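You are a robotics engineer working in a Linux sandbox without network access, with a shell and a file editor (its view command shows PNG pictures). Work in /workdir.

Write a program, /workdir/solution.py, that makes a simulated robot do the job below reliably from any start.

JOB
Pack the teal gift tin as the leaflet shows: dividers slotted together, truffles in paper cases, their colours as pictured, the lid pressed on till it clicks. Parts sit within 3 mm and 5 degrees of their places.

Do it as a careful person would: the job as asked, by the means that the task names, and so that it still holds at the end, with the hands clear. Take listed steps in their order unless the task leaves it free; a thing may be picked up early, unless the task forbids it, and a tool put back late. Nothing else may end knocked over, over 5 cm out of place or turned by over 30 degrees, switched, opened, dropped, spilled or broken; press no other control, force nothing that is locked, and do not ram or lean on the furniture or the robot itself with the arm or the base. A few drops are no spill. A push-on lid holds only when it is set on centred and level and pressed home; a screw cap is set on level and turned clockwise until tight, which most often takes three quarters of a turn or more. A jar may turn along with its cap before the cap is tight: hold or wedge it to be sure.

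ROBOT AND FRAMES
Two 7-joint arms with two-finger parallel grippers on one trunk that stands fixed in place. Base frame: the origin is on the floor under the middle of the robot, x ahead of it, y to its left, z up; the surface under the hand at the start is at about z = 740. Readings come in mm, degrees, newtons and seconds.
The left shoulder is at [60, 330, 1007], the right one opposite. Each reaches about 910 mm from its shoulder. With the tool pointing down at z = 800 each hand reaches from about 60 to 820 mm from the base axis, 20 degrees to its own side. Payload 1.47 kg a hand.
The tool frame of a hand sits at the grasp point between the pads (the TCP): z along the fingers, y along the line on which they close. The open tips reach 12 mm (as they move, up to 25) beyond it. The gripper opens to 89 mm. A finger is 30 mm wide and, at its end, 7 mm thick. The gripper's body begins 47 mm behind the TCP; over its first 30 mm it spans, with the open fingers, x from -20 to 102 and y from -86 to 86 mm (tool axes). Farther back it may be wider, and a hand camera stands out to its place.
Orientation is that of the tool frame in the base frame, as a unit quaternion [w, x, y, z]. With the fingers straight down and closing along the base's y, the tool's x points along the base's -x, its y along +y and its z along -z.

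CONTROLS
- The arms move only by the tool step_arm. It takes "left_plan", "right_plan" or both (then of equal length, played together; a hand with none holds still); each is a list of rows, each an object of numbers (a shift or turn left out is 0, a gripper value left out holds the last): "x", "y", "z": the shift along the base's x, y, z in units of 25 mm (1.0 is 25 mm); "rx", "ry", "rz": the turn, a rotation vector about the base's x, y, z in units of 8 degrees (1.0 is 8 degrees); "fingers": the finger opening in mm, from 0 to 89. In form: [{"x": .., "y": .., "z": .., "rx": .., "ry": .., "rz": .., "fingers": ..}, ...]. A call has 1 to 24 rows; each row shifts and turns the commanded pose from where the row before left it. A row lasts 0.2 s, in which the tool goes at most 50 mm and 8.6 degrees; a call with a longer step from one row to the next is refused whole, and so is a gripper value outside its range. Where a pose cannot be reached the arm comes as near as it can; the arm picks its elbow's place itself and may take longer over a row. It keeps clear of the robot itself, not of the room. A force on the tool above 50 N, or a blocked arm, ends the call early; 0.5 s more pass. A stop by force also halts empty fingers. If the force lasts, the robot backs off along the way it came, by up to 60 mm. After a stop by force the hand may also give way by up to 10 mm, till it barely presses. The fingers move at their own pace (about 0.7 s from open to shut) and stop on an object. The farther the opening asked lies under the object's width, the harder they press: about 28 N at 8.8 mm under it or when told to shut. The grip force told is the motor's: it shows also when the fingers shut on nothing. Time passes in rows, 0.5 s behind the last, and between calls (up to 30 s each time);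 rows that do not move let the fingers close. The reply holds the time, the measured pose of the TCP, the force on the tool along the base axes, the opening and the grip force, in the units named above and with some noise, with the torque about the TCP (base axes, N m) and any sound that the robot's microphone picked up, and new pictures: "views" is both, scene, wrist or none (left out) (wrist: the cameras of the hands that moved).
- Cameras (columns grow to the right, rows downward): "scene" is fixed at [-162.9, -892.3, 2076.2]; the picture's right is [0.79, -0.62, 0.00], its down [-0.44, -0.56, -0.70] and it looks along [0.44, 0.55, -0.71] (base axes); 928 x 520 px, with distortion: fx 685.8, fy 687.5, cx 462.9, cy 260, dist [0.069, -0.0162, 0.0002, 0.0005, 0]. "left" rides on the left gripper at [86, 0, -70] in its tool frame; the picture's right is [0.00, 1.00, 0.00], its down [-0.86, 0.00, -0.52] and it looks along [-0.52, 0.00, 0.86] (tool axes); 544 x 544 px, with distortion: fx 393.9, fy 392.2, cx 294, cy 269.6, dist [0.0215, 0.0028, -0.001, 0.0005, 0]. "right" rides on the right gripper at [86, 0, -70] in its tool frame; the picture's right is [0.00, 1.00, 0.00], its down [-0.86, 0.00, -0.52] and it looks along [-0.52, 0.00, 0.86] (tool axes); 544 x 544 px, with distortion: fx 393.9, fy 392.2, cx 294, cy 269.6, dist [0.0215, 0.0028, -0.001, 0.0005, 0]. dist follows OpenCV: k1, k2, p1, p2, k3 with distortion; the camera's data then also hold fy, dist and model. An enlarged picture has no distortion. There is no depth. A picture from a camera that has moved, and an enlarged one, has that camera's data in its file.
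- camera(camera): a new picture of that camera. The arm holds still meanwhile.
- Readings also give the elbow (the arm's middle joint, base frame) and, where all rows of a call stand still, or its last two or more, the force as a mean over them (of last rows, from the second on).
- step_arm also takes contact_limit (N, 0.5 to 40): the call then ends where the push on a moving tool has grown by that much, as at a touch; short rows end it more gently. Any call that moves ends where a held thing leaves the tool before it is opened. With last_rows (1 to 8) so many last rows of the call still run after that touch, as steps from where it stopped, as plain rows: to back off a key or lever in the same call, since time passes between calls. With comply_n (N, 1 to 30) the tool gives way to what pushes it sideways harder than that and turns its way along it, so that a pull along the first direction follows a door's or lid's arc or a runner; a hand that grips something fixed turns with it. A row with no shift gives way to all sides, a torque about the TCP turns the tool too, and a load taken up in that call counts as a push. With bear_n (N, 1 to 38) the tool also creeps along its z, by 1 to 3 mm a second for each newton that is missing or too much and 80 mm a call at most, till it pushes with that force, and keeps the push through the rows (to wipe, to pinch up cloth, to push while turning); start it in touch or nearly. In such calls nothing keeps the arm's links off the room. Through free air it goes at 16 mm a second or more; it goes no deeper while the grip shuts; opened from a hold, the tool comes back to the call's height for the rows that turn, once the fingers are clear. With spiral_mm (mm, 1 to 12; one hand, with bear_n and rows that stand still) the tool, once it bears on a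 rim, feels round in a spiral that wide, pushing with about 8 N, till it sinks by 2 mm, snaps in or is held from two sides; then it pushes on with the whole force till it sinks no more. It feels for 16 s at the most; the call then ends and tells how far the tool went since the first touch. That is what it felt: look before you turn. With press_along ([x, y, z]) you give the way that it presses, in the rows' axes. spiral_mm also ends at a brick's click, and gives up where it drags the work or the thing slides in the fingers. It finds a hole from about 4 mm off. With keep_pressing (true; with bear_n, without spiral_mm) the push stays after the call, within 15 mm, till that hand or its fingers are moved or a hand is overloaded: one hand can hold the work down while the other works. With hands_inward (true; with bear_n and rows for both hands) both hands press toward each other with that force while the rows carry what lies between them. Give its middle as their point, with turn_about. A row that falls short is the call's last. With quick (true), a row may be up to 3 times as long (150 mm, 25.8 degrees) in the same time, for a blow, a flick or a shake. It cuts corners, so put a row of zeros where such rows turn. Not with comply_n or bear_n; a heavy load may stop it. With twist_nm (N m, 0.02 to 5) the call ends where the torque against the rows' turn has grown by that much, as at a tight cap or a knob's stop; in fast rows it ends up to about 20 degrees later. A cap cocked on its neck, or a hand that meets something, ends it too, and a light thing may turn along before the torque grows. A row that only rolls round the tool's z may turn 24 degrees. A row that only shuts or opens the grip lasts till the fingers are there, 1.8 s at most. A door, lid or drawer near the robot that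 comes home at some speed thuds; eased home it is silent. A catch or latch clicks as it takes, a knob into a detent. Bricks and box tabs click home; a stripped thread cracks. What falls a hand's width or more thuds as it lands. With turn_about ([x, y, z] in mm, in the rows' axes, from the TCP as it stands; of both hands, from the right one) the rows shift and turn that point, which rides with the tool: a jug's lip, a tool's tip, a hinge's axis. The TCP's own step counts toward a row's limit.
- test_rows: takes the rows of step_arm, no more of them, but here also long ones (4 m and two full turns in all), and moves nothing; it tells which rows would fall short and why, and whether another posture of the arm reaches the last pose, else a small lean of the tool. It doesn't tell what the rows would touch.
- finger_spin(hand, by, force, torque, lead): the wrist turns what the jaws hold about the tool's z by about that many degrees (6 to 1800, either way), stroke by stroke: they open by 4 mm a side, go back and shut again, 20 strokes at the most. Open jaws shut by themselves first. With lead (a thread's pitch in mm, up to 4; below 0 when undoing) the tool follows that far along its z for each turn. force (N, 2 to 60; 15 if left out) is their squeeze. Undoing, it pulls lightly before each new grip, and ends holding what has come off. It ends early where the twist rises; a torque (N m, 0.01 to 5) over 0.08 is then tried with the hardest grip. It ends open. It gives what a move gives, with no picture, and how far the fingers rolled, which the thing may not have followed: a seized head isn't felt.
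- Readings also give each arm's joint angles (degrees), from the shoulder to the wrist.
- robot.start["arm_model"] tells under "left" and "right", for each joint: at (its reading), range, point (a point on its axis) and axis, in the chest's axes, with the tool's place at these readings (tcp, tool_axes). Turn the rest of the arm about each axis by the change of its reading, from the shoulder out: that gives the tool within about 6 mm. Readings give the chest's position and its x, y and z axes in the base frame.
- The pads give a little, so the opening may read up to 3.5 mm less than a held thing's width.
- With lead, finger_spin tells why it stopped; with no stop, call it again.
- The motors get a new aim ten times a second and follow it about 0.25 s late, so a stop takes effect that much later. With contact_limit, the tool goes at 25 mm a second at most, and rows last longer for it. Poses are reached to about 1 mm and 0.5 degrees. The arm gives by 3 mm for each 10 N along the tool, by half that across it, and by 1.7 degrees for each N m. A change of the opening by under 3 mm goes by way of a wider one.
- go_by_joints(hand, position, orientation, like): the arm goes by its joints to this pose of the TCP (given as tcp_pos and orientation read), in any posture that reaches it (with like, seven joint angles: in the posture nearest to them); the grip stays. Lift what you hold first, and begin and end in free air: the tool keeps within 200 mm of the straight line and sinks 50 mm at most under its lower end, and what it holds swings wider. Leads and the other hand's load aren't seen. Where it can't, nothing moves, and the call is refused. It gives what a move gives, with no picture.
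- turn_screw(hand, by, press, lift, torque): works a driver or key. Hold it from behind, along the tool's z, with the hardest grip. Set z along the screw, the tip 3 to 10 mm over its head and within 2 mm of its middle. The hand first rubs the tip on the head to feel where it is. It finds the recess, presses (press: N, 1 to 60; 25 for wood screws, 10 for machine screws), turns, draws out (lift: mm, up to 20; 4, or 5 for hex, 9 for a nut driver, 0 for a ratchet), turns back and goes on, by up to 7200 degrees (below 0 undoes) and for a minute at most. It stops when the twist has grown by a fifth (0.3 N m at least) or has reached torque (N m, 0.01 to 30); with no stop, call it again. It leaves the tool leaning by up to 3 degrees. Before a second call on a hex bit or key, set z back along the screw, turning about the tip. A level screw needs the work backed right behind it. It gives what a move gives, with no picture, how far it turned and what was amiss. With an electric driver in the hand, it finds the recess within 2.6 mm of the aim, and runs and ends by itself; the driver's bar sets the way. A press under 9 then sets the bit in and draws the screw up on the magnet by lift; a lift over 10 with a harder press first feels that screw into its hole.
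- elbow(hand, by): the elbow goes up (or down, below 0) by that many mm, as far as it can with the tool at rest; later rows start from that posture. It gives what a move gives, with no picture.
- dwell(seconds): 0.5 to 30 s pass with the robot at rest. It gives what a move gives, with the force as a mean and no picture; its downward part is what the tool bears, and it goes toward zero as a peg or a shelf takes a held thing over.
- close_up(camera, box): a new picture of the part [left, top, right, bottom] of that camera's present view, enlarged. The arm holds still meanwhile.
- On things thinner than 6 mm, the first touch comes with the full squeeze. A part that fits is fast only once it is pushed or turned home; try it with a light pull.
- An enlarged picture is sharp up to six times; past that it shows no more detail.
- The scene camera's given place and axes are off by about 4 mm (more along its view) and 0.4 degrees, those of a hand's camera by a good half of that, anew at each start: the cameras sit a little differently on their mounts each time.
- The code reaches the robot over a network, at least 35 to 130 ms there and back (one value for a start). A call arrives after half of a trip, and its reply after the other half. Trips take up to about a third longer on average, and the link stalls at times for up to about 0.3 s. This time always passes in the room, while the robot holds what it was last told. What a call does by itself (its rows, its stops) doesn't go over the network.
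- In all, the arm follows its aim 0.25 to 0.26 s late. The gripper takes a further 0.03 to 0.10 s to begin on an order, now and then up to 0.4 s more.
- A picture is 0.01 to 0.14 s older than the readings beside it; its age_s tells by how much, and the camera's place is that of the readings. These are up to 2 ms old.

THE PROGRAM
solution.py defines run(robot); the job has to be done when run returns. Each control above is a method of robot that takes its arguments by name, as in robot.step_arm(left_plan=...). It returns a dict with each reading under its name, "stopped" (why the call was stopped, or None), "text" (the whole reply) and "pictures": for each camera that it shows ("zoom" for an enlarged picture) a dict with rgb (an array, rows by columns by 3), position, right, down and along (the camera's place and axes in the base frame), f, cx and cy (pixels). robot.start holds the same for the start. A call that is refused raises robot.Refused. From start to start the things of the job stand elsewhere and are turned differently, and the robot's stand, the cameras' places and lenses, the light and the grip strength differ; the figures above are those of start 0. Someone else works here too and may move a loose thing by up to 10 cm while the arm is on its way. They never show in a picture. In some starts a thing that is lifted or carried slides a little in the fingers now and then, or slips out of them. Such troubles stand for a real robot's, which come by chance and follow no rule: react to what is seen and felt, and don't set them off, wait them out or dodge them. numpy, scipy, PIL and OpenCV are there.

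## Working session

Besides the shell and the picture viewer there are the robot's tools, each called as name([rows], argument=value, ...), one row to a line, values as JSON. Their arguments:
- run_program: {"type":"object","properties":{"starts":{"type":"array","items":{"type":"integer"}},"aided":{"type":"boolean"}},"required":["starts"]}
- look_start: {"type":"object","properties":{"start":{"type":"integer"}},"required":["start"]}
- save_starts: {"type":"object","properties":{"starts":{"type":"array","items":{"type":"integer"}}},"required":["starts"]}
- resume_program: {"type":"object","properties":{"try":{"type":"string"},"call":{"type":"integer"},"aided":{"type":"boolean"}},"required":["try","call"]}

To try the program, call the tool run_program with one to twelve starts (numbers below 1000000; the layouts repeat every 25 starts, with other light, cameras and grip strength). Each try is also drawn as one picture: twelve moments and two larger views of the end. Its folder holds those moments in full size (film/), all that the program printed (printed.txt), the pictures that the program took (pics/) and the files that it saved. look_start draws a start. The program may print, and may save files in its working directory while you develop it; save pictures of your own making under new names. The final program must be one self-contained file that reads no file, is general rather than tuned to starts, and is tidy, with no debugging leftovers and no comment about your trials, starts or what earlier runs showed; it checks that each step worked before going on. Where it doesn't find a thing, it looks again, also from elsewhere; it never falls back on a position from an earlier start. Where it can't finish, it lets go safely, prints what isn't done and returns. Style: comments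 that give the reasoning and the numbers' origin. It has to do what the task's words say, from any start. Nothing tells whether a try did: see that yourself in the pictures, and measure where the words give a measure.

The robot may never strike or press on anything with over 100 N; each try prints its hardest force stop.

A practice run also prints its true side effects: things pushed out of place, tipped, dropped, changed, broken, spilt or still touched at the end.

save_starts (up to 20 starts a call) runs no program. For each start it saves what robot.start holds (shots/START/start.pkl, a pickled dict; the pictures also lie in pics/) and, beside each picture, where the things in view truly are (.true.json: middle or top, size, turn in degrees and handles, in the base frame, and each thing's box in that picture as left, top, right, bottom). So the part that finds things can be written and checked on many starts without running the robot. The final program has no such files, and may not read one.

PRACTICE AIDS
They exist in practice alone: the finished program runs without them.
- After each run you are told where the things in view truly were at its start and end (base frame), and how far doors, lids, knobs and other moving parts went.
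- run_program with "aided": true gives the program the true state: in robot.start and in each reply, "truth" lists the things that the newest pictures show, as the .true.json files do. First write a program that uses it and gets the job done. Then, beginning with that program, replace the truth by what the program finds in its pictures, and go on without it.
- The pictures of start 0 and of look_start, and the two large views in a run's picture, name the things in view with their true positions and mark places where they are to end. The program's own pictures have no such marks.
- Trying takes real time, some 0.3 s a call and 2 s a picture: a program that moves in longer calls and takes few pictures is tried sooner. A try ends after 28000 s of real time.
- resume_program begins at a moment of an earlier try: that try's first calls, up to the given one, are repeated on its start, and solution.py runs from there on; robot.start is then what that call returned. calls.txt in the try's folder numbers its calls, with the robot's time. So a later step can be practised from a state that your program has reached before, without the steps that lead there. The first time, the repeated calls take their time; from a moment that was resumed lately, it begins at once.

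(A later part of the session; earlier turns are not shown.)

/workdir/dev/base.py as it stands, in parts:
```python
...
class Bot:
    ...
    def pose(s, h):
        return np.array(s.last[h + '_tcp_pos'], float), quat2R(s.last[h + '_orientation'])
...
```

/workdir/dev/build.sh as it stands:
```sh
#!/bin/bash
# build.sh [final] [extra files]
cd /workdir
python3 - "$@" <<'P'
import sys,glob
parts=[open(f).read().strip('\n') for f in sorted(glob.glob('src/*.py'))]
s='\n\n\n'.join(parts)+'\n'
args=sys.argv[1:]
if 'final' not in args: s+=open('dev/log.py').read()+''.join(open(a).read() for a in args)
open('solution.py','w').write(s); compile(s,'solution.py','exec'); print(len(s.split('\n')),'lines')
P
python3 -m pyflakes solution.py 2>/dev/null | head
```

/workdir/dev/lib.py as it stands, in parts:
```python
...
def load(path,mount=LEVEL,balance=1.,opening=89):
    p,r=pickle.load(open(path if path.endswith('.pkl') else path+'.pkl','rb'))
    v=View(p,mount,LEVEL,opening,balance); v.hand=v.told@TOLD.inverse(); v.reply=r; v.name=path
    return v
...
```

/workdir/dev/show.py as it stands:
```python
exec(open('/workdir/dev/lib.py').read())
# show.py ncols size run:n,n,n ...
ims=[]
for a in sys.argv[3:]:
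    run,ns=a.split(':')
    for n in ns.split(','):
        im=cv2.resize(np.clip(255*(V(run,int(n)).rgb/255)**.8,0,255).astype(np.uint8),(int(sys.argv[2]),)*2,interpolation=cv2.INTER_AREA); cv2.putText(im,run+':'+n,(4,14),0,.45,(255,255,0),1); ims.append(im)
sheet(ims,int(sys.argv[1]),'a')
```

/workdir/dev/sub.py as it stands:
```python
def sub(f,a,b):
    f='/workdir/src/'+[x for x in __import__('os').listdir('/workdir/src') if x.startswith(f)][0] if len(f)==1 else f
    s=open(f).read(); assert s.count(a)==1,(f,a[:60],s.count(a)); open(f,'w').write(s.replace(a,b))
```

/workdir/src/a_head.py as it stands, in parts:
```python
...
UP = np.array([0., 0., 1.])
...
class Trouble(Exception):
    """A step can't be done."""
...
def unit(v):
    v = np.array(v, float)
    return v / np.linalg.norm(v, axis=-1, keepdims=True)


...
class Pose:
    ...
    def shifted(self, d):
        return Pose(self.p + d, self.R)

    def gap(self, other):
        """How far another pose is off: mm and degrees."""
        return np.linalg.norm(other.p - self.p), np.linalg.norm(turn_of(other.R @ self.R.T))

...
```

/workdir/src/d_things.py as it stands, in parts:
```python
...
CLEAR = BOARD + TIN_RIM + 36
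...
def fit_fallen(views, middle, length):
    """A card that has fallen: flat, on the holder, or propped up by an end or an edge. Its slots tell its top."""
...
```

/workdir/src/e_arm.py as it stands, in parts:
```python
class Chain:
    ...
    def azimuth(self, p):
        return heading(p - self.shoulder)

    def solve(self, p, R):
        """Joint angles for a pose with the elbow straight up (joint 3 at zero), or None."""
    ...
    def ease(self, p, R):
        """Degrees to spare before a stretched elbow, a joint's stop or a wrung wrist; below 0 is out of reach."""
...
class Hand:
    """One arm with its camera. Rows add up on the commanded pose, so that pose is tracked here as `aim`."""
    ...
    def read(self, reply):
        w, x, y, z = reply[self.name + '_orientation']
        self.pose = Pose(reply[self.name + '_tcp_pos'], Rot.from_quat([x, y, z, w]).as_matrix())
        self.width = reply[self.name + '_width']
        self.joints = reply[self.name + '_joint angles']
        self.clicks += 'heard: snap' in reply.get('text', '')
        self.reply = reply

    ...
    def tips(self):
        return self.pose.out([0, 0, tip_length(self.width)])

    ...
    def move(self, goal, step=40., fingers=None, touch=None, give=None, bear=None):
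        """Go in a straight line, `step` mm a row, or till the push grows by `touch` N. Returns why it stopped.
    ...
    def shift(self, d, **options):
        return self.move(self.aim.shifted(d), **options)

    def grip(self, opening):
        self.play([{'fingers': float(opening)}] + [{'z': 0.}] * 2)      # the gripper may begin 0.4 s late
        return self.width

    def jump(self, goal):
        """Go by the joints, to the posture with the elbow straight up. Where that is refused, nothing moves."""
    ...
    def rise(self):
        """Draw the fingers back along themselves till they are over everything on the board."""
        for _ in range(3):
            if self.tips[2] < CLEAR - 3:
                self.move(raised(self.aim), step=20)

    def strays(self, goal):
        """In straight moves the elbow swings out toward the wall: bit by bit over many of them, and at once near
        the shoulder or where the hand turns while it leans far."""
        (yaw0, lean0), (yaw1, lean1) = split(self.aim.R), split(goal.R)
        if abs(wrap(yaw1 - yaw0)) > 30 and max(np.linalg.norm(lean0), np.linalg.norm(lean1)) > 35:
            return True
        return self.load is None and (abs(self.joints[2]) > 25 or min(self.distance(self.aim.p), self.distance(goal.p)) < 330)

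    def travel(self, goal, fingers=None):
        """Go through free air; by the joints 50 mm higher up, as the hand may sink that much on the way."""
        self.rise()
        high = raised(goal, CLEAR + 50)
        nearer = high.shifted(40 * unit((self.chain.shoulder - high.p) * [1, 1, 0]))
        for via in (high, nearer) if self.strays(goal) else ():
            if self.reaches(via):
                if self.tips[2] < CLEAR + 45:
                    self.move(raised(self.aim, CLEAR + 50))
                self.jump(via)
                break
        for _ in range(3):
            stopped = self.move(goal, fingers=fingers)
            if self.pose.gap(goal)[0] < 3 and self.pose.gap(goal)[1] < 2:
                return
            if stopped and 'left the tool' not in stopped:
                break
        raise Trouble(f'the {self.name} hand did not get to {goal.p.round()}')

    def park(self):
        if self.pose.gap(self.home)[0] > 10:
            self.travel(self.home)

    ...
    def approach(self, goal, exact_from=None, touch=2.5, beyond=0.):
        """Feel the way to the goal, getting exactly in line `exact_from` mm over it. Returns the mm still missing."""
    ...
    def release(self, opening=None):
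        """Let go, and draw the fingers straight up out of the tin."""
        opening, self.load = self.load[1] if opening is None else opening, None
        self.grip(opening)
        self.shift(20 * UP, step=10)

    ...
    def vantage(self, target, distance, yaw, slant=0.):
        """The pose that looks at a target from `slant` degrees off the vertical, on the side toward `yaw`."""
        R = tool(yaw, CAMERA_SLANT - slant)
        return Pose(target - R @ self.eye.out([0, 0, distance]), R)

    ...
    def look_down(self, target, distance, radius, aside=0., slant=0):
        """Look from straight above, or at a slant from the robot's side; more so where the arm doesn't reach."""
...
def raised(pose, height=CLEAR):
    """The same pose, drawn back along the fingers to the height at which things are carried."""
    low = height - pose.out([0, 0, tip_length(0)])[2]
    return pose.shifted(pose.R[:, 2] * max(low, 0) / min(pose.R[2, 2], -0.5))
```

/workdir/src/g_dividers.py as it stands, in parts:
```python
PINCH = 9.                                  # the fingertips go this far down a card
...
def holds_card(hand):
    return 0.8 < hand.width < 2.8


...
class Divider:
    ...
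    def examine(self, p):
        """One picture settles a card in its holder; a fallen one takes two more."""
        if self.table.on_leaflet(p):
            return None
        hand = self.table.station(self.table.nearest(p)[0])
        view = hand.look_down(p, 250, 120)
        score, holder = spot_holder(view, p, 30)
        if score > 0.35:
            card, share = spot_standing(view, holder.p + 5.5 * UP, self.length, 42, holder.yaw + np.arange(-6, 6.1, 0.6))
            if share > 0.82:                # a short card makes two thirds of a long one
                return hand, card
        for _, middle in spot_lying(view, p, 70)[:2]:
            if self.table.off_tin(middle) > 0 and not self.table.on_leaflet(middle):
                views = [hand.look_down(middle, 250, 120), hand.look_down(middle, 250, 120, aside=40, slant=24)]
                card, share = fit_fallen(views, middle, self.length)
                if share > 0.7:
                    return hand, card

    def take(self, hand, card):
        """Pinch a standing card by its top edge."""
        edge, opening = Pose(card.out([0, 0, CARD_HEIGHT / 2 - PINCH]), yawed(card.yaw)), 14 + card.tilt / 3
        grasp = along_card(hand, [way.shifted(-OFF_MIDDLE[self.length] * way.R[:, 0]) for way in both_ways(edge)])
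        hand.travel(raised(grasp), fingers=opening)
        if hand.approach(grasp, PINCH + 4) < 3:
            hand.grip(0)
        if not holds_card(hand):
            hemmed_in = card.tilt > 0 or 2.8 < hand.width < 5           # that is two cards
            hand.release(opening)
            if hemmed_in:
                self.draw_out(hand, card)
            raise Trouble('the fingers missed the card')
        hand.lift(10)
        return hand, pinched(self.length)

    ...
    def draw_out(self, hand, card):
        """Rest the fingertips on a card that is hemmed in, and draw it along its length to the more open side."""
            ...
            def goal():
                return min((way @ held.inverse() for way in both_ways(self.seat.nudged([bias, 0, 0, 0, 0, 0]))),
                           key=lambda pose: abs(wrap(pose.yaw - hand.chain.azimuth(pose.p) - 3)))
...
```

run_program(starts=[9,8,1,2,18], aided=true)

```text
start 9: the program ran to its end; ended at 509 s after 248 calls; force stops 0; side effects: none; picture: runs/035_start9/film.png
truly, at the start (base frame, mm): gift tin middle [539.0, 10.0, 776.0], turned -90.0 degrees; long divider middle [745.0, 225.0, 771.0], turned -90.0 degrees; short divider middle [673.0, 225.0, 771.0], turned -90.0 degrees; short divider middle [709.0, 225.0, 771.0], turned -90.0 degrees; paper case middle [552.0, 133.0, 763.0], turned -169.0 degrees; dark truffle middle [664.0, -167.0, 774.0], turned -90.0 degrees; paper case middle [440.0, 94.0, 763.0], turned -71.0 degrees; coconut truffle middle [604.0, -167.0, 774.0], turned -40.0 degrees; paper case middle [533.0, 252.0, 763.0], turned -62.0 degrees; pistachio truffle middle [664.0, -283.0, 774.0], turned 10.0 degrees; paper case middle [454.0, 319.0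, 763.0], turned -116.0 degrees; pistachio truffle middle [604.0, -225.0, 774.0], turned 60.0 degrees; paper case middle [453.0, 190.0, 763.0], turned -32.0 degrees; coconut truffle middle [604.0, -283.0, 774.0], turned 110.0 degrees; paper case middle [637.0, 360.0, 763.0], turned -4.0 degrees; dark truffle middle [664.0, -225.0, 774.0], turned 160.0 degrees
truly, at the end (base frame, mm): gift tin middle [539.0, 10.0, 776.0], turned -90.0 degrees; long divider middle [712.0, 287.0, 776.0], turned -89.0 degrees; short divider middle [674.0, 228.0, 771.0], turned -90.0 degrees; short divider middle [709.0, 228.0, 771.0], turned -89.0 degrees; paper case middle [552.0, 133.0, 763.0], turned -169.0 degrees; paper case middle [440.0, 94.0, 763.0], turned -71.0 degrees; paper case middle [533.0, 252.0, 763.0], turned -62.0 degrees; pistachio truffle middle [664.0, -283.0, 774.0], turned 10.0 degrees; paper case middle [454.0, 319.0, 763.0], turned -116.0 degrees; paper case middle [453.0, 190.0, 763.0], turned -32.0 degrees; paper case middle [637.0, 360.0, 763.0], turned -4.0 degrees; dark truffle middle [664.0, -225.0, 774.0], turned 160.0 degrees; clear lid middle [699.0, 10.0, 771.0], turned -90.0 degrees; shallow dish middle [634.0, -225.0, 764.0], turned -90.0 degrees
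the long divider: it slipped out of the fingers; trying again
the long divider: the fingers missed the card; trying again
the long divider: the fingers missed the card; trying again
the long divider: the fingers missed the card; trying again
the long divider: the fingers missed the card; trying again
the long divider: the fingers missed the card; trying again
the long divider: the fingers missed the card; trying again
the long divider: no divider is to be seen; trying again
stopped the long divider did not work out
t=509 calls=248 pics=50

start 8: the program ran to its end; ended at 234 s after 149 calls; force stops 0; side effects: none; picture: runs/035_start8/film.png
truly, at the start (base frame, mm): gift tin middle [589.0, 10.0, 776.0], turned -90.0 degrees; long divider middle [795.0, 225.0, 771.0], turned -90.0 degrees; short divider middle [723.0, 225.0, 771.0], turned -90.0 degrees; short divider middle [759.0, 225.0, 771.0], turned -90.0 degrees; paper case middle [527.0, 261.0, 763.0], turned -64.0 degrees; dark truffle middle [714.0, -167.0, 774.0], turned -90.0 degrees; paper case middle [862.0, 308.0, 756.0], turned 42.0 degrees; coconut truffle middle [654.0, -167.0, 774.0], turned -40.0 degrees; paper case middle [493.0, 136.0, 763.0], turned 92.0 degrees; pistachio truffle middle [714.0, -283.0, 774.0], turned 10.0 degrees; paper case middle [602.0, 376.0, 763.0], turned 77.0 degrees; pistachio truffle middle [654.0, -225.0, 774.0], turned 60.0 degrees; paper case middle [606.0, 241.0, 763.0], turned 103.0 degrees; coconut truffle middle [654.0, -283.0, 774.0], turned 110.0 degrees; paper case middle [497.0, 342.0, 763.0], turned -84.0 degrees; dark truffle middle [714.0, -225.0, 774.0], turned 160.0 degrees
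truly, at the end (base frame, mm): gift tin middle [589.0, 10.0, 776.0], turned -90.0 degrees; long divider middle [775.0, 215.0, 767.0], turned -90.0 degrees; short divider middle [725.0, 225.0, 771.0], turned -90.0 degrees; short divider middle [761.0, 225.0, 771.0], turned -90.0 degrees; paper case middle [527.0, 261.0, 763.0], turned -64.0 degrees; dark truffle middle [714.0, -167.0, 774.0], turned -90.0 degrees; paper case middle [862.0, 308.0, 756.0], turned 42.0 degrees; coconut truffle middle [654.0, -167.0, 774.0], turned -40.0 degrees; paper case middle [493.0, 136.0, 763.0], turned 92.0 degrees; pistachio truffle middle [714.0, -283.0, 774.0], turned 10.0 degrees; paper case middle [602.0, 376.0, 763.0], turned 77.0 degrees; pistachio truffle middle [654.0, -225.0, 774.0], turned 60.0 degrees; paper case middle [606.0, 241.0, 763.0], turned 103.0 degrees; coconut truffle middle [654.0, -283.0, 774.0], turned 110.0 degrees; paper case middle [497.0, 342.0, 763.0], turned -84.0 degrees; dark truffle middle [714.0, -225.0, 774.0], turned 160.0 degrees
the long divider: it slipped out of the fingers; trying again
the long divider: the left hand cannot get a view of [777. 218. 762.]; trying again
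the long divider: the left hand cannot get a view of [782. 156. 762.]; trying again
the long divider: the left hand cannot get a view of [778. 214. 762.]; trying again
the long divider: the left hand cannot get a view of [777. 217. 762.]; trying again
the long divider: the left hand cannot get a view of [778. 157. 762.]; trying again
the long divider: the left hand cannot get a view of [777. 277. 762.]; trying again
the long divider: the left hand cannot get a view of [776. 233. 762.]; trying again
stopped the long divider did not work out
t=234 calls=149 pics=52

start 1: the program ran to its end; ended at 591 s after 300 calls; force stops 0; side effects: none; picture: runs/035_start1/film.png
truly, at the start (base frame, mm): gift tin middle [590.0, -65.0, 776.0], turned 20.0 degrees; long divider middle [836.0, 161.0, 771.0], turned -89.0 degrees; short divider middle [764.0, 160.0, 771.0], turned -89.0 degrees; short divider middle [800.0, 160.0, 771.0], turned -89.0 degrees; paper case middle [613.0, 236.0, 763.0], turned -110.0 degrees; dark truffle middle [761.0, -233.0, 774.0], turned -89.0 degrees; paper case middle [629.0, 78.0, 763.0], turned 4.0 degrees; coconut truffle middle [701.0, -233.0, 774.0], turned -39.0 degrees; paper case middle [727.0, 306.0, 763.0], turned 166.0 degrees; pistachio truffle middle [762.0, -349.0, 774.0], turned 11.0 degrees; paper case middle [612.0, 314.0, 763.0], turned 62.0 degrees; pistachio truffle middle [702.0, -291.0, 774.0], turned 61.0 degrees; paper case middle [546.0, 157.0, 763.0], turned 139.0 degrees; coconut truffle middle [702.0, -349.0, 774.0], turned 111.0 degrees; paper case middle [534.0, 68.0, 763.0], turned -43.0 degrees; dark truffle middle [762.0, -291.0, 774.0], turned 161.0 degrees
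truly, at the end (base frame, mm): gift tin middle [616.0, -39.0, 776.0], turned 60.0 degrees; long divider middle [751.0, 183.0, 779.0], turned -84.0 degrees; short divider middle [752.0, 154.0, 771.0], turned -84.0 degrees; short divider middle [787.0, 165.0, 771.0], turned -84.0 degrees; paper case middle [613.0, 236.0, 763.0], turned -110.0 degrees; dark truffle middle [761.0, -233.0, 774.0], turned -89.0 degrees; paper case middle [629.0, 78.0, 763.0], turned 4.0 degrees; coconut truffle middle [701.0, -233.0, 774.0], turned -39.0 degrees; paper case middle [727.0, 306.0, 763.0], turned 166.0 degrees; pistachio truffle middle [762.0, -349.0, 774.0], turned 11.0 degrees; paper case middle [612.0, 314.0, 763.0], turned 62.0 degrees; pistachio truffle middle [702.0, -291.0, 774.0], turned 61.0 degrees; paper case middle [546.0, 157.0, 763.0], turned 139.0 degrees; coconut truffle middle [702.0, -349.0, 774.0], turned 111.0 degrees; paper case middle [534.0, 68.0, 763.0], turned -43.0 degrees; dark truffle middle [762.0, -291.0, 774.0], turned 161.0 degrees
the long divider: it slipped out of the fingers; trying again
the long divider: the left hand did not get to [758. 128. 859.]; trying again
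the long divider: the fingers missed the card; trying again
the long divider: the left hand did not get to [755. 133. 859.]; trying again
the long divider: the fingers missed the card; trying again
the long divider: the fingers missed the card; trying again
the long divider: the fingers missed the card; trying again
the long divider: the fingers missed the card; trying again
stopped the long divider did not work out
t=590 calls=300 pics=52

start 2: the program ran to its end; ended at 502 s after 293 calls; force stops 0; side effects: none; picture: runs/035_start2/film.png
truly, at the start (base frame, mm): gift tin middle [503.0, 33.0, 775.0], turned 89.0 degrees; long divider middle [795.0, 325.0, 771.0], turned -90.0 degrees; short divider middle [723.0, 325.0, 771.0], turned -90.0 degrees; short divider middle [759.0, 325.0, 771.0], turned -90.0 degrees; paper case middle [630.0, 459.0, 763.0], turned 75.0 degrees; dark truffle middle [714.0, -67.0, 774.0], turned -90.0 degrees; paper case middle [542.0, 286.0, 763.0], turned 56.0 degrees; coconut truffle middle [654.0, -67.0, 774.0], turned -40.0 degrees; paper case middle [565.0, 185.0, 763.0], turned -84.0 degrees; pistachio truffle middle [714.0, -183.0, 774.0], turned 10.0 degrees; paper case middle [681.0, 236.0, 763.0], turned 81.0 degrees; pistachio truffle middle [654.0, -125.0, 774.0], turned 60.0 degrees; paper case middle [701.0, 431.0, 763.0], turned -46.0 degrees; coconut truffle middle [654.0, -183.0, 774.0], turned 110.0 degrees; paper case middle [501.0, 185.0, 763.0], turned 42.0 degrees; dark truffle middle [714.0, -125.0, 774.0], turned 160.0 degrees
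truly, at the end (base frame, mm): gift tin middle [535.0, 34.0, 776.0], turned 90.0 degrees; long divider middle [535.0, 34.0, 773.0], turned -90.0 degrees; short divider middle [535.0, 8.0, 773.0], turned 0.0 degrees; short divider middle [702.0, 252.0, 767.0], turned -90.0 degrees; paper case middle [630.0, 459.0, 763.0], turned 75.0 degrees; dark truffle middle [714.0, -67.0, 774.0], turned -90.0 degrees; paper case middle [542.0, 286.0, 763.0], turned 56.0 degrees; coconut truffle middle [654.0, -67.0, 774.0], turned -40.0 degrees; paper case middle [565.0, 185.0, 763.0], turned -84.0 degrees; pistachio truffle middle [714.0, -183.0, 774.0], turned 10.0 degrees; paper case middle [679.0, 236.0, 763.0], turned 81.0 degrees; pistachio truffle middle [654.0, -125.0, 774.0], turned 60.0 degrees; paper case middle [701.0, 431.0, 763.0], turned -46.0 degrees; coconut truffle middle [654.0, -183.0, 774.0], turned 110.0 degrees; paper case middle [501.0, 185.0, 763.0], turned 42.0 degrees; dark truffle middle [714.0, -125.0, 774.0], turned 160.0 degrees
the long divider: it slipped out of the fingers; trying again
the first short divider: it slipped out of the fingers; trying again
the second short divider: no divider is to be seen; trying again
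the second short divider: no divider is to be seen; trying again
stopped the second short divider did not work out
t=502 calls=293 pics=70

start 18: the program ran to its end; ended at 480 s after 217 calls; force stops 0; side effects: none; picture: runs/035_start18/film.png
truly, at the start (base frame, mm): gift tin middle [528.0, 141.0, 776.0], turned -101.0 degrees; long divider middle [741.0, 383.0, 771.0], turned -90.0 degrees; short divider middle [669.0, 382.0, 771.0], turned -90.0 degrees; short divider middle [705.0, 383.0, 771.0], turned -90.0 degrees; paper case middle [599.0, 426.0, 763.0], turned 17.0 degrees; dark truffle middle [661.0, -10.0, 774.0], turned -90.0 degrees; paper case middle [447.0, 494.0, 763.0], turned 47.0 degrees; coconut truffle middle [601.0, -10.0, 774.0], turned -40.0 degrees; paper case middle [512.0, 493.0, 763.0], turned 3.0 degrees; pistachio truffle middle [662.0, -126.0, 774.0], turned 10.0 degrees; paper case middle [655.0, 499.0, 763.0], turned 97.0 degrees; pistachio truffle middle [602.0, -68.0, 774.0], turned 60.0 degrees; paper case middle [613.0, 307.0, 763.0], turned -48.0 degrees; coconut truffle middle [602.0, -126.0, 774.0], turned 110.0 degrees; paper case middle [446.0, 382.0, 763.0], turned 137.0 degrees; dark truffle middle [662.0, -68.0, 774.0], turned 160.0 degrees
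truly, at the end (base frame, mm): gift tin middle [528.0, 141.0, 776.0], turned -101.0 degrees; long divider middle [706.0, 423.0, 778.0], turned -92.0 degrees; short divider middle [665.0, 384.0, 771.0], turned -91.0 degrees; short divider middle [702.0, 384.0, 771.0], turned -92.0 degrees; paper case middle [599.0, 426.0, 763.0], turned 17.0 degrees; dark truffle middle [661.0, -10.0, 774.0], turned -90.0 degrees; paper case middle [447.0, 494.0, 763.0], turned 47.0 degrees; coconut truffle middle [601.0, -10.0, 774.0], turned -40.0 degrees; paper case middle [512.0, 493.0, 763.0], turned 3.0 degrees; pistachio truffle middle [662.0, -126.0, 774.0], turned 10.0 degrees; paper case middle [655.0, 499.0, 763.0], turned 97.0 degrees; pistachio truffle middle [602.0, -68.0, 774.0], turned 60.0 degrees; paper case middle [613.0, 307.0, 763.0], turned -48.0 degrees; coconut truffle middle [602.0, -126.0, 774.0], turned 110.0 degrees; paper case middle [446.0, 382.0, 763.0], turned 137.0 degrees; dark truffle middle [662.0, -68.0, 774.0], turned 160.0 degrees
the long divider: it slipped out of the fingers; trying again
the long divider: the fingers missed the card; trying again
the long divider: the fingers missed the card; trying again
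the long divider: the fingers missed the card; trying again
the long divider: the fingers missed the card; trying again
the long divider: the fingers missed the card; trying again
the long divider: the fingers missed the card; trying again
the long divider: the fingers missed the card; trying again
stopped the long divider did not work out
t=480 calls=217 pics=36
```

```bash
cd /workdir; cat > dev/t_x.py <<'E'
exec(open('/workdir/dev/lib.py').read())
st=pickle.load(open('shots/0/start.pkl','rb'))
class R: start=st
L=Hand(R,'left')
for p in ([777,218,762],[690,300,762],[560,100,762]):
  p=np.array(p,float); print(p)
  for slant in (24,12,0,-12,-24,-36):
    print(slant,[int(L.chain.ease(P.p,P.R)) for a in (0,20,40,60,90) for P in [L.vantage(p,250,L.chain.azimuth(p)+a,slant)]], L.chain.solve(*(lambda P:(P.p,P.R))(L.vantage(p,250,L.chain.azimuth(p)+20,slant))))
E
python3 dev/t_x.py; awk '/DROP/{p=1} p' runs/035_start18/log.txt | grep -E 'spot_standing|grip left 0|approach' | head -14 | cut -c8-150;  grep -E 'spot_standing|fit_fallen' runs/035_start2/log.txt | tail -12 | head -5| cut -c8-150; rm -f v/a.png;  python3 dev/show.py 4 400 035_start18:23,25,35 035_start9:35
```

```text
[777. 218. 762.]
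24 [-90, -90, -90, -90, -90] None
12 [46, 43, 36, 23, -90] [10.73 40.03  0.   74.83 -9.54 47.63 27.2 ]
0 [70, 53, 45, 38, -90] [ 11.39  29.32   0.    97.9  -26.86  26.05  43.98]
-12 [53, 10, 19, 29, -90] [ 10.19  24.83   0.   108.43 -69.35  15.42  84.52]
-24 [43, -33, -3, 16, -90] [  13.45   22.92    0.    113.55 -113.45   21.83  129.67]
-36 [29, -53, -17, 5, -90] [  19.23   23.38    0.    122.08 -133.06   39.61  153.29]
[690. 300. 762.]
24 [50, 50, 49, 49, 47] [ 2.66 33.79  0.   81.18 -2.88 58.28 21.31]
12 [66, 68, 60, 58, 45] [  4.49  21.03   0.   104.7  -11.71  36.92  30.06]
0 [47, 44, 38, 41, 40] [  4.48  13.36   0.   121.05 -35.07  19.54  52.34]
-12 [32, -4, 12, 25, 32] [  3.68  10.19   0.   127.19 -84.57  14.23  99.99]
-24 [23, -40, -7, 13, 19] [   9.43    8.48    0.    133.08 -120.75   25.43  139.4 ]
-36 [17, -53, -18, 5, -90] [  16.83   10.44    0.    141.58 -133.6    45.54  158.37]
[560. 100. 762.]
24 [67, 67, 68, 68, 69] [ 24.56  18.     0.   105.16  -3.18  50.11  21.74]
12 [47, 49, 53, 56, 58] [ 26.45   7.08   0.   123.95 -13.37  31.74  32.05]
0 [30, 35, 34, 38, 47] [ 25.94   0.07   0.   137.64 -40.68  16.73  57.83]
-12 [16, -11, 9, 23, 39] [ 25.84  -2.92   0.   142.19 -91.91  14.29 107.7 ]
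-24 [7, -41, -7, 13, 33] [  33.71   -4.65    0.    148.76 -121.84   27.94  142.66]
-36 [4, -50, -15, 8, 28] [  43.55   -1.05    0.    156.87 -130.62   49.63  160.25]
c66    = grip left 0 -> 0.20 22.7N
c70   = spot_standing v023 (<702.9,353.8,771.0 y-89.2 t0.0> 0.94) TRUE long divider [706.0, 342.0, 778.0] y-89.0 t17
c76    = approach left <702.9,353.8,799.3 y-89.2 t0.0> 13.00 -> -0.26 err [-0.1 -0.4]
c77    = grip left 0 -> 3.80 28.3N
c82     = approach left <702.9,353.8,795.3 y90.8 t0.0> -> 20.94 err [ 0.8 -0.3]
c90   = spot_standing v025 (<699.8,370.2,771.0 y-89.5 t0.0> 0.97) TRUE long divider [701.0, 371.0, 779.0] y-90.0 t6
c96    = approach left <699.8,370.2,799.3 y-89.5 t0.0> 13.00 -> 1.14 err [-0.2 -0.3]
c97    = grip left 0 -> 3.60 27.9N
c102    = approach left <699.8,370.2,795.3 y90.5 t0.0> -> 21.04 err [-0.7  0.8]
c112  = spot_standing v027 (<700.1,409.0,771.0 y-90.5 t0.0> 0.97) TRUE long divider [701.0, 406.0, 779.0] y-90.0 t0
c116   = approach left <700.1,409.0,799.3 y-90.5 t0.0> 13.00 -> 0.14 err [-0.5  0.4]
c117   = grip left 0 -> 3.60 27.7N
c122    = approach left <700.1,409.0,795.3 y-90.5 t0.0> -> 20.94 err [ 1.8 -0.3]
c131  = spot_standing v029 (<701.3,372.6,771.0 y-90.5 t0.0> 0.97) TRUE long divider [701.0, 373.0, 779.0] y-91.0 t0
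c93   = spot_standing v028 (<794.8,325.4,771.0 y-90.1 t0.0> 0.99) TRUE long divider [795.0, 325.0, 771.0] y-90.0 t0
c108  = spot_standing v030 (<779.2,323.8,771.0 y-90.0 t0.0> 1.00) TRUE long divider [779.0, 325.0, 779.0] y-90.0 t0
c157  = spot_standing v036 (<760.5,324.5,771.0 y-89.9 t0.0> 0.99) TRUE short divider [760.0, 325.0, 771.0] y-90.0 t0
c177  = spot_standing v038 (<724.6,325.9,771.0 y-90.3 t0.0> 0.98) TRUE short divider [724.0, 325.0, 771.0] y-90.0 t0
c213  = spot_standing v044 (<724.4,322.2,771.0 y-90.3 t0.0> 0.61) TRUE short divider [702.0, 252.0, 767.0] y-90.0 t10
```

View /workdir/v/a.png

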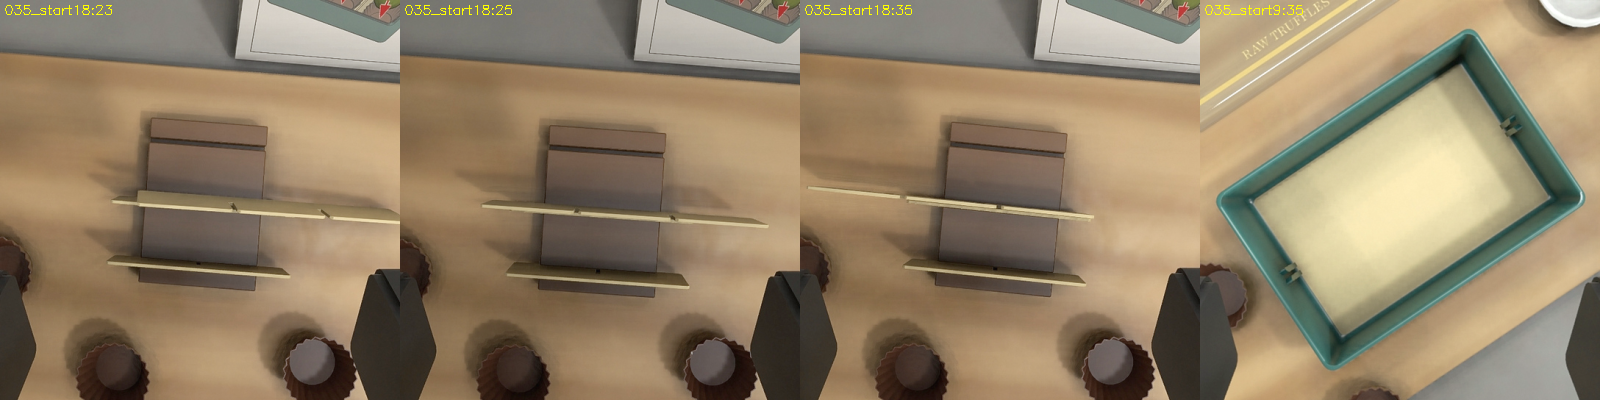

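```bash
cd /workdir; awk '/DROP/{p=1} p' runs/035_start1/log.txt | grep -vE 'inspect|done' | head -30 | cut -c8-260
```

```text
c137   DROP travel 1
c138   = grip left 0 -> 0.00 22.6N
c138  ! take Slip('it slipped out of the fingers')
c143  = spot_standing v039 (<763.9,127.5,771.0 y-90.0 t0.0> 0.88) TRUE long divider [771.0, 107.0, 776.0] y-91.0 t28
c143  > take the long divider left <763.9,127.5,771.0 y-90.0 t0.0>
c153   = approach left <762.2,127.5,799.2 y-90.0 t4.0> 13.00 -> 0.30 err [0.7 1.8]
c154   = grip left 0 -> 3.60 28.4N
c155   = grip left 14.00 -> 13.70 0.1N
c156   > draw_out the long divider left <763.9,127.5,771.0 y-90.0 t0.0>
c158    * None ['left hand out of reach, approached as far as the arm can: row 5 (row 5: the arm is stretched; short by 2.0 mm and 8.0 degrees)']
c160    * None ['left hand out of reach, approached as far as the arm can: row 2 (row 2: the arm is stretched; short by 1.0 mm and 8.0 degrees)']
c161    * None ['left hand out of reach, approached as far as the arm can: row 2 (row 2: the arm is stretched; short by 2.0 mm and 4.0 degrees)']
c161   ! draw_out Trouble('the left hand did not get to [758. 128. 859.]')
c161  ! take Trouble('the left hand did not get to [758. 128. 859.]')
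c166  = spot_standing v041 (<762.1,135.1,771.0 y91.8 t0.0> 0.89) TRUE short divider [764.0, 154.0, 771.0] y-90.0 t5
c166  > take the long divider left <762.1,135.1,771.0 y91.8 t0.0>
c175   = approach left <760.4,135.1,799.2 y91.8 t4.0> 13.00 -> -0.30 err [-0.3  0.9]
c176   = grip left 0 -> 3.80 28.2N
c177   = grip left 14.00 -> 13.50 0.1N
c178   > draw_out the long divider left <762.1,135.1,771.0 y91.8 t0.0>
c181    = approach left <760.4,135.1,795.2 y91.8 t4.0> -> 21.00 err [-1.  0.]
c184  ! take Trouble('the fingers missed the card')
c190  = spot_standing v043 (<758.4,133.1,771.0 y-85.9 t0.0> 0.87) TRUE long divider [763.0, 115.0, 778.0] y-87.0 t10
c190  > take the long divider left <758.4,133.1,771.0 y-85.9 t0.0>
c198   = approach left <757.6,133.0,799.2 y-85.9 t2.0> 13.00 -> 1.16 err [-0.8  0.9]
c199   = grip left 0 -> 3.70 27.8N
c200   = grip left 14.00 -> 13.50 0.1N
c201   > draw_out the long divider left <758.4,133.1,771.0 y-85.9 t0.0>
c203    * None ['left hand out of reach, approached as far as the arm can: row 6 (row 6: the arm is stretched; short by 2.0 mm and 8.0 degrees)']
c204    * None ['left hand out of reach, approached as far as the arm can: row 3 (row 3: the arm is stretched; short by 2.0 mm and 5.0 degrees)']
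```

```bash
cd /workdir; cat > /tmp/e.py <<'E'
exec(open('dev/sub.py').read())
s=open('src/e_arm.py').read()
a=s[s.index('    def travel('):s.index('    def park(')]
sub('e',a,'''    def leap(self, goal):
        """Go by the joints to 50 mm over the height of travel, as the hand may sink that much on the way."""
        high = raised(goal, CLEAR + 50)
        nearer = high.shifted(40 * unit((self.chain.shoulder - high.p) * [1, 1, 0]))
        for via in filter(self.reaches, (high, nearer)):
            if self.tips[2] < CLEAR + 45:
                self.move(raised(self.aim, CLEAR + 50))
            return self.jump(via)

    def travel(self, goal, fingers=None):
        """Go through free air in a straight line; by the joints where that would stray or has fallen short."""
        self.rise()
        by_joints = self.strays(goal)
        for _ in range(3):
            if by_joints:
                self.leap(goal)
            stopped = self.move(goal, fingers=fingers)
            if self.pose.gap(goal)[0] < 3 and self.pose.gap(goal)[1] < 2:
                return
            if stopped and 'left the tool' not in stopped:
                break
            by_joints = not stopped
        raise Trouble(f'the {self.name} hand did not get to {goal.p.round()}')

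''')
sub('g','''        if hand.approach(grasp, PINCH + 4) < 3:
            hand.grip(0)
        if not holds_card(hand):
            hemmed_in = card.tilt > 0 or 2.8 < hand.width < 5           # that is two cards
            hand.release(opening)
            if hemmed_in:
                self.draw_out(hand, card)
''','''        if hand.approach(grasp, PINCH + 4) < 3 and 2.8 < hand.grip(0) < 5:
            hand.grip(opening)              # two cards: one has dropped beside its neighbour, and stands 8 mm higher
            hand.shift((PINCH + 1.5) * UP, step=5)
            hand.grip(0)
        if not holds_card(hand):
            hand.release(opening)
            if card.tilt > 0:
                self.draw_out(hand, card)
''')
sub('g',"hand.look_down(middle, 250, 120, aside=40, slant=24)]","hand.look_down(middle, 250, 120, slant=24)]")
sub('g',"""                views = [hand.look_down(middle, 250, 120), hand.look_down(middle, 250, 120, slant=24)]
                card, share = fit_fallen(views, middle, self.length)""","""                card, share = fit_fallen([hand.look_down(middle, 250, 120, slant=s) for s in (0, 24)], middle, self.length)""")
E
python3 /tmp/e.py; dev/build.sh dev/x_drop.py
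```

```text
1961 lines
```

run_program(starts=[9,8,1,18,13,21], aided=true)

```text
start 9: the program ran to its end; ended at 1050 s after 488 calls; force stops 0; side effects: none; picture: runs/036_start9/film.png
truly, at the start (base frame, mm): gift tin middle [539.0, 10.0, 776.0], turned -90.0 degrees; long divider middle [745.0, 225.0, 771.0], turned -90.0 degrees; short divider middle [673.0, 225.0, 771.0], turned -90.0 degrees; short divider middle [709.0, 225.0, 771.0], turned -90.0 degrees; paper case middle [552.0, 133.0, 763.0], turned -169.0 degrees; dark truffle middle [664.0, -167.0, 774.0], turned -90.0 degrees; paper case middle [440.0, 94.0, 763.0], turned -71.0 degrees; coconut truffle middle [604.0, -167.0, 774.0], turned -40.0 degrees; paper case middle [533.0, 252.0, 763.0], turned -62.0 degrees; pistachio truffle middle [664.0, -283.0, 774.0], turned 10.0 degrees; paper case middle [454.0, 319.0, 763.0], turned -116.0 degrees; pistachio truffle middle [604.0, -225.0, 774.0], turned 60.0 degrees; paper case middle [453.0, 190.0, 763.0], turned -32.0 degrees; coconut truffle middle [604.0, -283.0, 774.0], turned 110.0 degrees; paper case middle [637.0, 360.0, 763.0], turned -4.0 degrees; dark truffle middle [664.0, -225.0, 774.0], turned 160.0 degrees
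truly, at the end (base frame, mm): gift tin middle [539.0, 10.0, 776.0], turned -90.0 degrees; long divider middle [539.0, 9.0, 773.0], turned -90.0 degrees; short divider middle [643.0, 213.0, 755.0], turned -90.0 degrees; short divider middle [539.0, -16.0, 773.0], turned 0.0 degrees; paper case middle [552.0, 133.0, 763.0], turned -169.0 degrees; paper case middle [440.0, 94.0, 763.0], turned -71.0 degrees; paper case middle [533.0, 252.0, 763.0], turned -62.0 degrees; pistachio truffle middle [664.0, -283.0, 774.0], turned 10.0 degrees; paper case middle [454.0, 319.0, 763.0], turned -116.0 degrees; paper case middle [453.0, 190.0, 763.0], turned -32.0 degrees; paper case middle [637.0, 360.0, 763.0], turned -4.0 degrees; dark truffle middle [664.0, -225.0, 774.0], turned 160.0 degrees; clear lid middle [715.0, 69.0, 771.0], turned -90.0 degrees; shallow dish middle [634.0, -225.0, 764.0], turned -90.0 degrees
the long divider: it slipped out of the fingers; trying again
the first short divider: it slipped out of the fingers; trying again
the second short divider: the fingers missed the fallen card; trying again
the second short divider: the fingers missed the fallen card; trying again
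the second short divider: the fingers missed the fallen card; trying again
the second short divider: the fingers missed the fallen card; trying again
the second short divider: the fingers missed the fallen card; trying again
the second short divider: the fingers missed the fallen card; trying again
the second short divider: the fingers missed the fallen card; trying again
the second short divider: the fingers missed the fallen card; trying again
stopped the second short divider did not work out
t=1050 calls=488 pics=76

start 8: the program ran to its end; ended at 1055 s after 512 calls; force stops 0; side effects: none; picture: runs/036_start8/film.png
truly, at the start (base frame, mm): gift tin middle [589.0, 10.0, 776.0], turned -90.0 degrees; long divider middle [795.0, 225.0, 771.0], turned -90.0 degrees; short divider middle [723.0, 225.0, 771.0], turned -90.0 degrees; short divider middle [759.0, 225.0, 771.0], turned -90.0 degrees; paper case middle [527.0, 261.0, 763.0], turned -64.0 degrees; dark truffle middle [714.0, -167.0, 774.0], turned -90.0 degrees; paper case middle [862.0, 308.0, 756.0], turned 42.0 degrees; coconut truffle middle [654.0, -167.0, 774.0], turned -40.0 degrees; paper case middle [493.0, 136.0, 763.0], turned 92.0 degrees; pistachio truffle middle [714.0, -283.0, 774.0], turned 10.0 degrees; paper case middle [602.0, 376.0, 763.0], turned 77.0 degrees; pistachio truffle middle [654.0, -225.0, 774.0], turned 60.0 degrees; paper case middle [606.0, 241.0, 763.0], turned 103.0 degrees; coconut truffle middle [654.0, -283.0, 774.0], turned 110.0 degrees; paper case middle [497.0, 342.0, 763.0], turned -84.0 degrees; dark truffle middle [714.0, -225.0, 774.0], turned 160.0 degrees
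truly, at the end (base frame, mm): gift tin middle [589.0, 10.0, 776.0], turned -90.0 degrees; long divider middle [589.0, 9.0, 773.0], turned -90.0 degrees; short divider middle [749.0, 275.0, 762.0], turned -105.0 degrees; short divider middle [590.0, -16.0, 773.0], turned 0.0 degrees; paper case middle [527.0, 261.0, 763.0], turned -64.0 degrees; dark truffle middle [714.0, -167.0, 774.0], turned -90.0 degrees; paper case middle [862.0, 308.0, 756.0], turned 42.0 degrees; coconut truffle middle [654.0, -167.0, 774.0], turned -40.0 degrees; paper case middle [493.0, 136.0, 763.0], turned 92.0 degrees; pistachio truffle middle [714.0, -283.0, 774.0], turned 10.0 degrees; paper case middle [602.0, 376.0, 763.0], turned 77.0 degrees; pistachio truffle middle [654.0, -225.0, 774.0], turned 60.0 degrees; paper case middle [606.0, 241.0, 763.0], turned 103.0 degrees; coconut truffle middle [654.0, -283.0, 774.0], turned 110.0 degrees; paper case middle [497.0, 342.0, 763.0], turned -84.0 degrees; dark truffle middle [714.0, -225.0, 774.0], turned 160.0 degrees
the long divider: it slipped out of the fingers; trying again
the first short divider: it slipped out of the fingers; trying again
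the first short divider: the fingers missed the card; trying again
the second short divider: it slipped out of the fingers; trying again
the second short divider: the fingers missed the fallen card; trying again
the second short divider: the fingers missed the fallen card; trying again
the second short divider: the fingers missed the fallen card; trying again
the second short divider: the fingers missed the fallen card; trying again
the second short divider: the fingers missed the fallen card; trying again
the second short divider: the fingers missed the fallen card; trying again
the second short divider: the fingers missed the fallen card; trying again
stopped the second short divider did not work out
t=1056 calls=512 pics=67

start 1: the program ran to its end; ended at 831 s after 434 calls; force stops 0; side effects: none; picture: runs/036_start1/film.png
truly, at the start (base frame, mm): gift tin middle [590.0, -65.0, 776.0], turned 20.0 degrees; long divider middle [836.0, 161.0, 771.0], turned -89.0 degrees; short divider middle [764.0, 160.0, 771.0], turned -89.0 degrees; short divider middle [800.0, 160.0, 771.0], turned -89.0 degrees; paper case middle [613.0, 236.0, 763.0], turned -110.0 degrees; dark truffle middle [761.0, -233.0, 774.0], turned -89.0 degrees; paper case middle [629.0, 78.0, 763.0], turned 4.0 degrees; coconut truffle middle [701.0, -233.0, 774.0], turned -39.0 degrees; paper case middle [727.0, 306.0, 763.0], turned 166.0 degrees; pistachio truffle middle [762.0, -349.0, 774.0], turned 11.0 degrees; paper case middle [612.0, 314.0, 763.0], turned 62.0 degrees; pistachio truffle middle [702.0, -291.0, 774.0], turned 61.0 degrees; paper case middle [546.0, 157.0, 763.0], turned 139.0 degrees; coconut truffle middle [702.0, -349.0, 774.0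], turned 111.0 degrees; paper case middle [534.0, 68.0, 763.0], turned -43.0 degrees; dark truffle middle [762.0, -291.0, 774.0], turned 161.0 degrees
truly, at the end (base frame, mm): gift tin middle [615.0, -41.0, 776.0], turned 59.0 degrees; long divider middle [615.0, -41.0, 773.0], turned -121.0 degrees; short divider middle [628.0, -19.0, 773.0], turned -31.0 degrees; short divider middle [602.0, -63.0, 773.0], turned -31.0 degrees; paper case middle [613.0, 236.0, 763.0], turned -110.0 degrees; dark truffle middle [761.0, -233.0, 774.0], turned -89.0 degrees; paper case middle [629.0, 78.0, 763.0], turned 4.0 degrees; coconut truffle middle [701.0, -233.0, 774.0], turned -39.0 degrees; paper case middle [727.0, 306.0, 763.0], turned 166.0 degrees; pistachio truffle middle [762.0, -349.0, 774.0], turned 11.0 degrees; paper case middle [612.0, 314.0, 763.0], turned 62.0 degrees; pistachio truffle middle [702.0, -291.0, 774.0], turned 61.0 degrees; paper case middle [546.0, 157.0, 763.0], turned 139.0 degrees; coconut truffle middle [702.0, -349.0, 774.0], turned 111.0 degrees; paper case middle [534.0, 68.0, 763.0], turned -43.0 degrees; dark truffle middle [762.0, -291.0, 774.0], turned 161.0 degrees
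the long divider: it slipped out of the fingers; trying again
the long divider: the fingers missed the fallen card; trying again
the long divider: the fingers missed the fallen card; trying again
the first short divider: it slipped out of the fingers; trying again
ok
t=831 calls=432 pics=70

start 18: the program ran to its end; ended at 1033 s after 476 calls; force stops 0; side effects: none; picture: runs/036_start18/film.png
truly, at the start (base frame, mm): gift tin middle [528.0, 141.0, 776.0], turned -101.0 degrees; long divider middle [741.0, 383.0, 771.0], turned -90.0 degrees; short divider middle [669.0, 382.0, 771.0], turned -90.0 degrees; short divider middle [705.0, 383.0, 771.0], turned -90.0 degrees; paper case middle [599.0, 426.0, 763.0], turned 17.0 degrees; dark truffle middle [661.0, -10.0, 774.0], turned -90.0 degrees; paper case middle [447.0, 494.0, 763.0], turned 47.0 degrees; coconut truffle middle [601.0, -10.0, 774.0], turned -40.0 degrees; paper case middle [512.0, 493.0, 763.0], turned 3.0 degrees; pistachio truffle middle [662.0, -126.0, 774.0], turned 10.0 degrees; paper case middle [655.0, 499.0, 763.0], turned 97.0 degrees; pistachio truffle middle [602.0, -68.0, 774.0], turned 60.0 degrees; paper case middle [613.0, 307.0, 763.0], turned -48.0 degrees; coconut truffle middle [602.0, -126.0, 774.0], turned 110.0 degrees; paper case middle [446.0, 382.0, 763.0], turned 137.0 degrees; dark truffle middle [662.0, -68.0, 774.0], turned 160.0 degrees
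truly, at the end (base frame, mm): gift tin middle [513.0, 125.0, 776.0], turned -101.0 degrees; long divider middle [513.0, 125.0, 773.0], turned -101.0 degrees; short divider middle [518.0, 150.0, 773.0], turned -11.0 degrees; short divider middle [653.0, 372.0, 755.0], turned -88.0 degrees; paper case middle [599.0, 426.0, 763.0], turned 17.0 degrees; dark truffle middle [661.0, -10.0, 774.0], turned -90.0 degrees; paper case middle [447.0, 494.0, 763.0], turned 47.0 degrees; coconut truffle middle [601.0, -10.0, 774.0], turned -40.0 degrees; paper case middle [512.0, 493.0, 763.0], turned 3.0 degrees; pistachio truffle middle [662.0, -126.0, 774.0], turned 10.0 degrees; paper case middle [655.0, 499.0, 763.0], turned 97.0 degrees; pistachio truffle middle [602.0, -68.0, 774.0], turned 60.0 degrees; paper case middle [551.0, 349.0, 763.0], turned -50.0 degrees; coconut truffle middle [602.0, -126.0, 774.0], turned 110.0 degrees; paper case middle [446.0, 382.0, 763.0], turned 137.0 degrees; dark truffle middle [662.0, -68.0, 774.0], turned 160.0 degrees
the long divider: it slipped out of the fingers; trying again
the first short divider: it slipped out of the fingers; trying again
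the second short divider: it slipped out of the fingers; trying again
the second short divider: the fingers missed the fallen card; trying again
the second short divider: the fingers missed the fallen card; trying again
the second short divider: the fingers missed the fallen card; trying again
the second short divider: the fingers missed the fallen card; trying again
the second short divider: the fingers missed the fallen card; trying again
the second short divider: the fingers missed the fallen card; trying again
the second short divider: the fingers missed the fallen card; trying again
stopped the second short divider did not work out
t=1033 calls=476 pics=72

start 13: the program ran to its end; ended at 584 s after 300 calls; force stops 0; side effects: none; picture: runs/036_start13/film.png
truly, at the start (base frame, mm): gift tin middle [519.0, 53.0, 776.0], turned -2.0 degrees; long divider middle [745.0, 225.0, 771.0], turned -90.0 degrees; short divider middle [673.0, 225.0, 771.0], turned -90.0 degrees; short divider middle [709.0, 225.0, 771.0], turned -90.0 degrees; paper case middle [529.0, 160.0, 763.0], turned -90.0 degrees; dark truffle middle [664.0, -167.0, 774.0], turned -90.0 degrees; paper case middle [596.0, 365.0, 763.0], turned 42.0 degrees; coconut truffle middle [604.0, -167.0, 774.0], turned -40.0 degrees; paper case middle [436.0, 191.0, 763.0], turned -129.0 degrees; pistachio truffle middle [664.0, -283.0, 774.0], turned 10.0 degrees; paper case middle [690.0, 321.0, 763.0], turned 113.0 degrees; pistachio truffle middle [604.0, -225.0, 774.0], turned 60.0 degrees; paper case middle [547.0, 227.0, 763.0], turned 59.0 degrees; coconut truffle middle [604.0, -283.0, 774.0], turned 110.0 degrees; paper case middle [456.0, 356.0, 763.0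], turned -78.0 degrees; dark truffle middle [664.0, -225.0, 774.0], turned 160.0 degrees
truly, at the end (base frame, mm): gift tin middle [518.0, 52.0, 776.0], turned -2.0 degrees; long divider middle [519.0, 52.0, 773.0], turned -2.0 degrees; short divider middle [545.0, 51.0, 773.0], turned -92.0 degrees; short divider middle [493.0, 53.0, 773.0], turned 88.0 degrees; paper case middle [529.0, 160.0, 763.0], turned -90.0 degrees; dark truffle middle [664.0, -167.0, 774.0], turned -90.0 degrees; paper case middle [596.0, 365.0, 763.0], turned 42.0 degrees; coconut truffle middle [604.0, -167.0, 774.0], turned -40.0 degrees; paper case middle [436.0, 191.0, 763.0], turned -129.0 degrees; pistachio truffle middle [664.0, -283.0, 774.0], turned 10.0 degrees; paper case middle [690.0, 321.0, 763.0], turned 113.0 degrees; pistachio truffle middle [604.0, -225.0, 774.0], turned 60.0 degrees; paper case middle [547.0, 227.0, 763.0], turned 59.0 degrees; coconut truffle middle [604.0, -283.0, 774.0], turned 110.0 degrees; paper case middle [456.0, 356.0, 763.0], turned -78.0 degrees; dark truffle middle [664.0, -225.0, 774.0], turned 160.0 degrees
the long divider: it slipped out of the fingers; trying again
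the first short divider: it slipped out of the fingers; trying again
the second short divider: it slipped out of the fingers; trying again
the second short divider: the fingers missed the fallen card; trying again
ok
t=584 calls=300 pics=51

start 21: the program ran to its end; ended at 510 s after 267 calls; force stops 0; side effects: none; picture: runs/036_start21/film.png
truly, at the start (base frame, mm): gift tin middle [589.0, 60.0, 776.0], turned -90.0 degrees; long divider middle [795.0, 275.0, 771.0], turned -90.0 degrees; short divider middle [723.0, 275.0, 771.0], turned -90.0 degrees; short divider middle [759.0, 275.0, 771.0], turned -90.0 degrees; paper case middle [746.0, 408.0, 763.0], turned -34.0 degrees; dark truffle middle [714.0, -117.0, 774.0], turned -90.0 degrees; paper case middle [536.0, 325.0, 763.0], turned -16.0 degrees; coconut truffle middle [654.0, -117.0, 774.0], turned -40.0 degrees; paper case middle [469.0, 149.0, 757.0], turned -108.0 degrees; pistachio truffle middle [714.0, -233.0, 774.0], turned 10.0 degrees; paper case middle [500.0, 237.0, 763.0], turned 155.0 degrees; pistachio truffle middle [654.0, -175.0, 774.0], turned 60.0 degrees; paper case middle [508.0, 400.0, 763.0], turned 118.0 degrees; coconut truffle middle [654.0, -233.0, 774.0], turned 110.0 degrees; paper case middle [609.0, 301.0, 763.0], turned -129.0 degrees; dark truffle middle [714.0, -175.0, 774.0], turned 160.0 degrees
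truly, at the end (base frame, mm): gift tin middle [589.0, 59.0, 776.0], turned -90.0 degrees; long divider middle [589.0, 59.0, 773.0], turned -90.0 degrees; short divider middle [590.0, 85.0, 773.0], turned 0.0 degrees; short divider middle [589.0, 33.0, 773.0], turned 0.0 degrees; paper case middle [746.0, 408.0, 763.0], turned -34.0 degrees; dark truffle middle [714.0, -117.0, 774.0], turned -90.0 degrees; paper case middle [536.0, 325.0, 763.0], turned -16.0 degrees; coconut truffle middle [654.0, -117.0, 774.0], turned -40.0 degrees; paper case middle [469.0, 149.0, 757.0], turned -108.0 degrees; pistachio truffle middle [714.0, -233.0, 774.0], turned 10.0 degrees; paper case middle [500.0, 237.0, 763.0], turned 155.0 degrees; pistachio truffle middle [654.0, -175.0, 774.0], turned 60.0 degrees; paper case middle [508.0, 400.0, 763.0], turned 118.0 degrees; coconut truffle middle [654.0, -233.0, 774.0], turned 110.0 degrees; paper case middle [609.0, 301.0, 763.0], turned -129.0 degrees; dark truffle middle [714.0, -175.0, 774.0], turned 160.0 degrees
the long divider: it slipped out of the fingers; trying again
the first short divider: it slipped out of the fingers; trying again
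the second short divider: it slipped out of the fingers; trying again
ok
t=510 calls=267 pics=46
```

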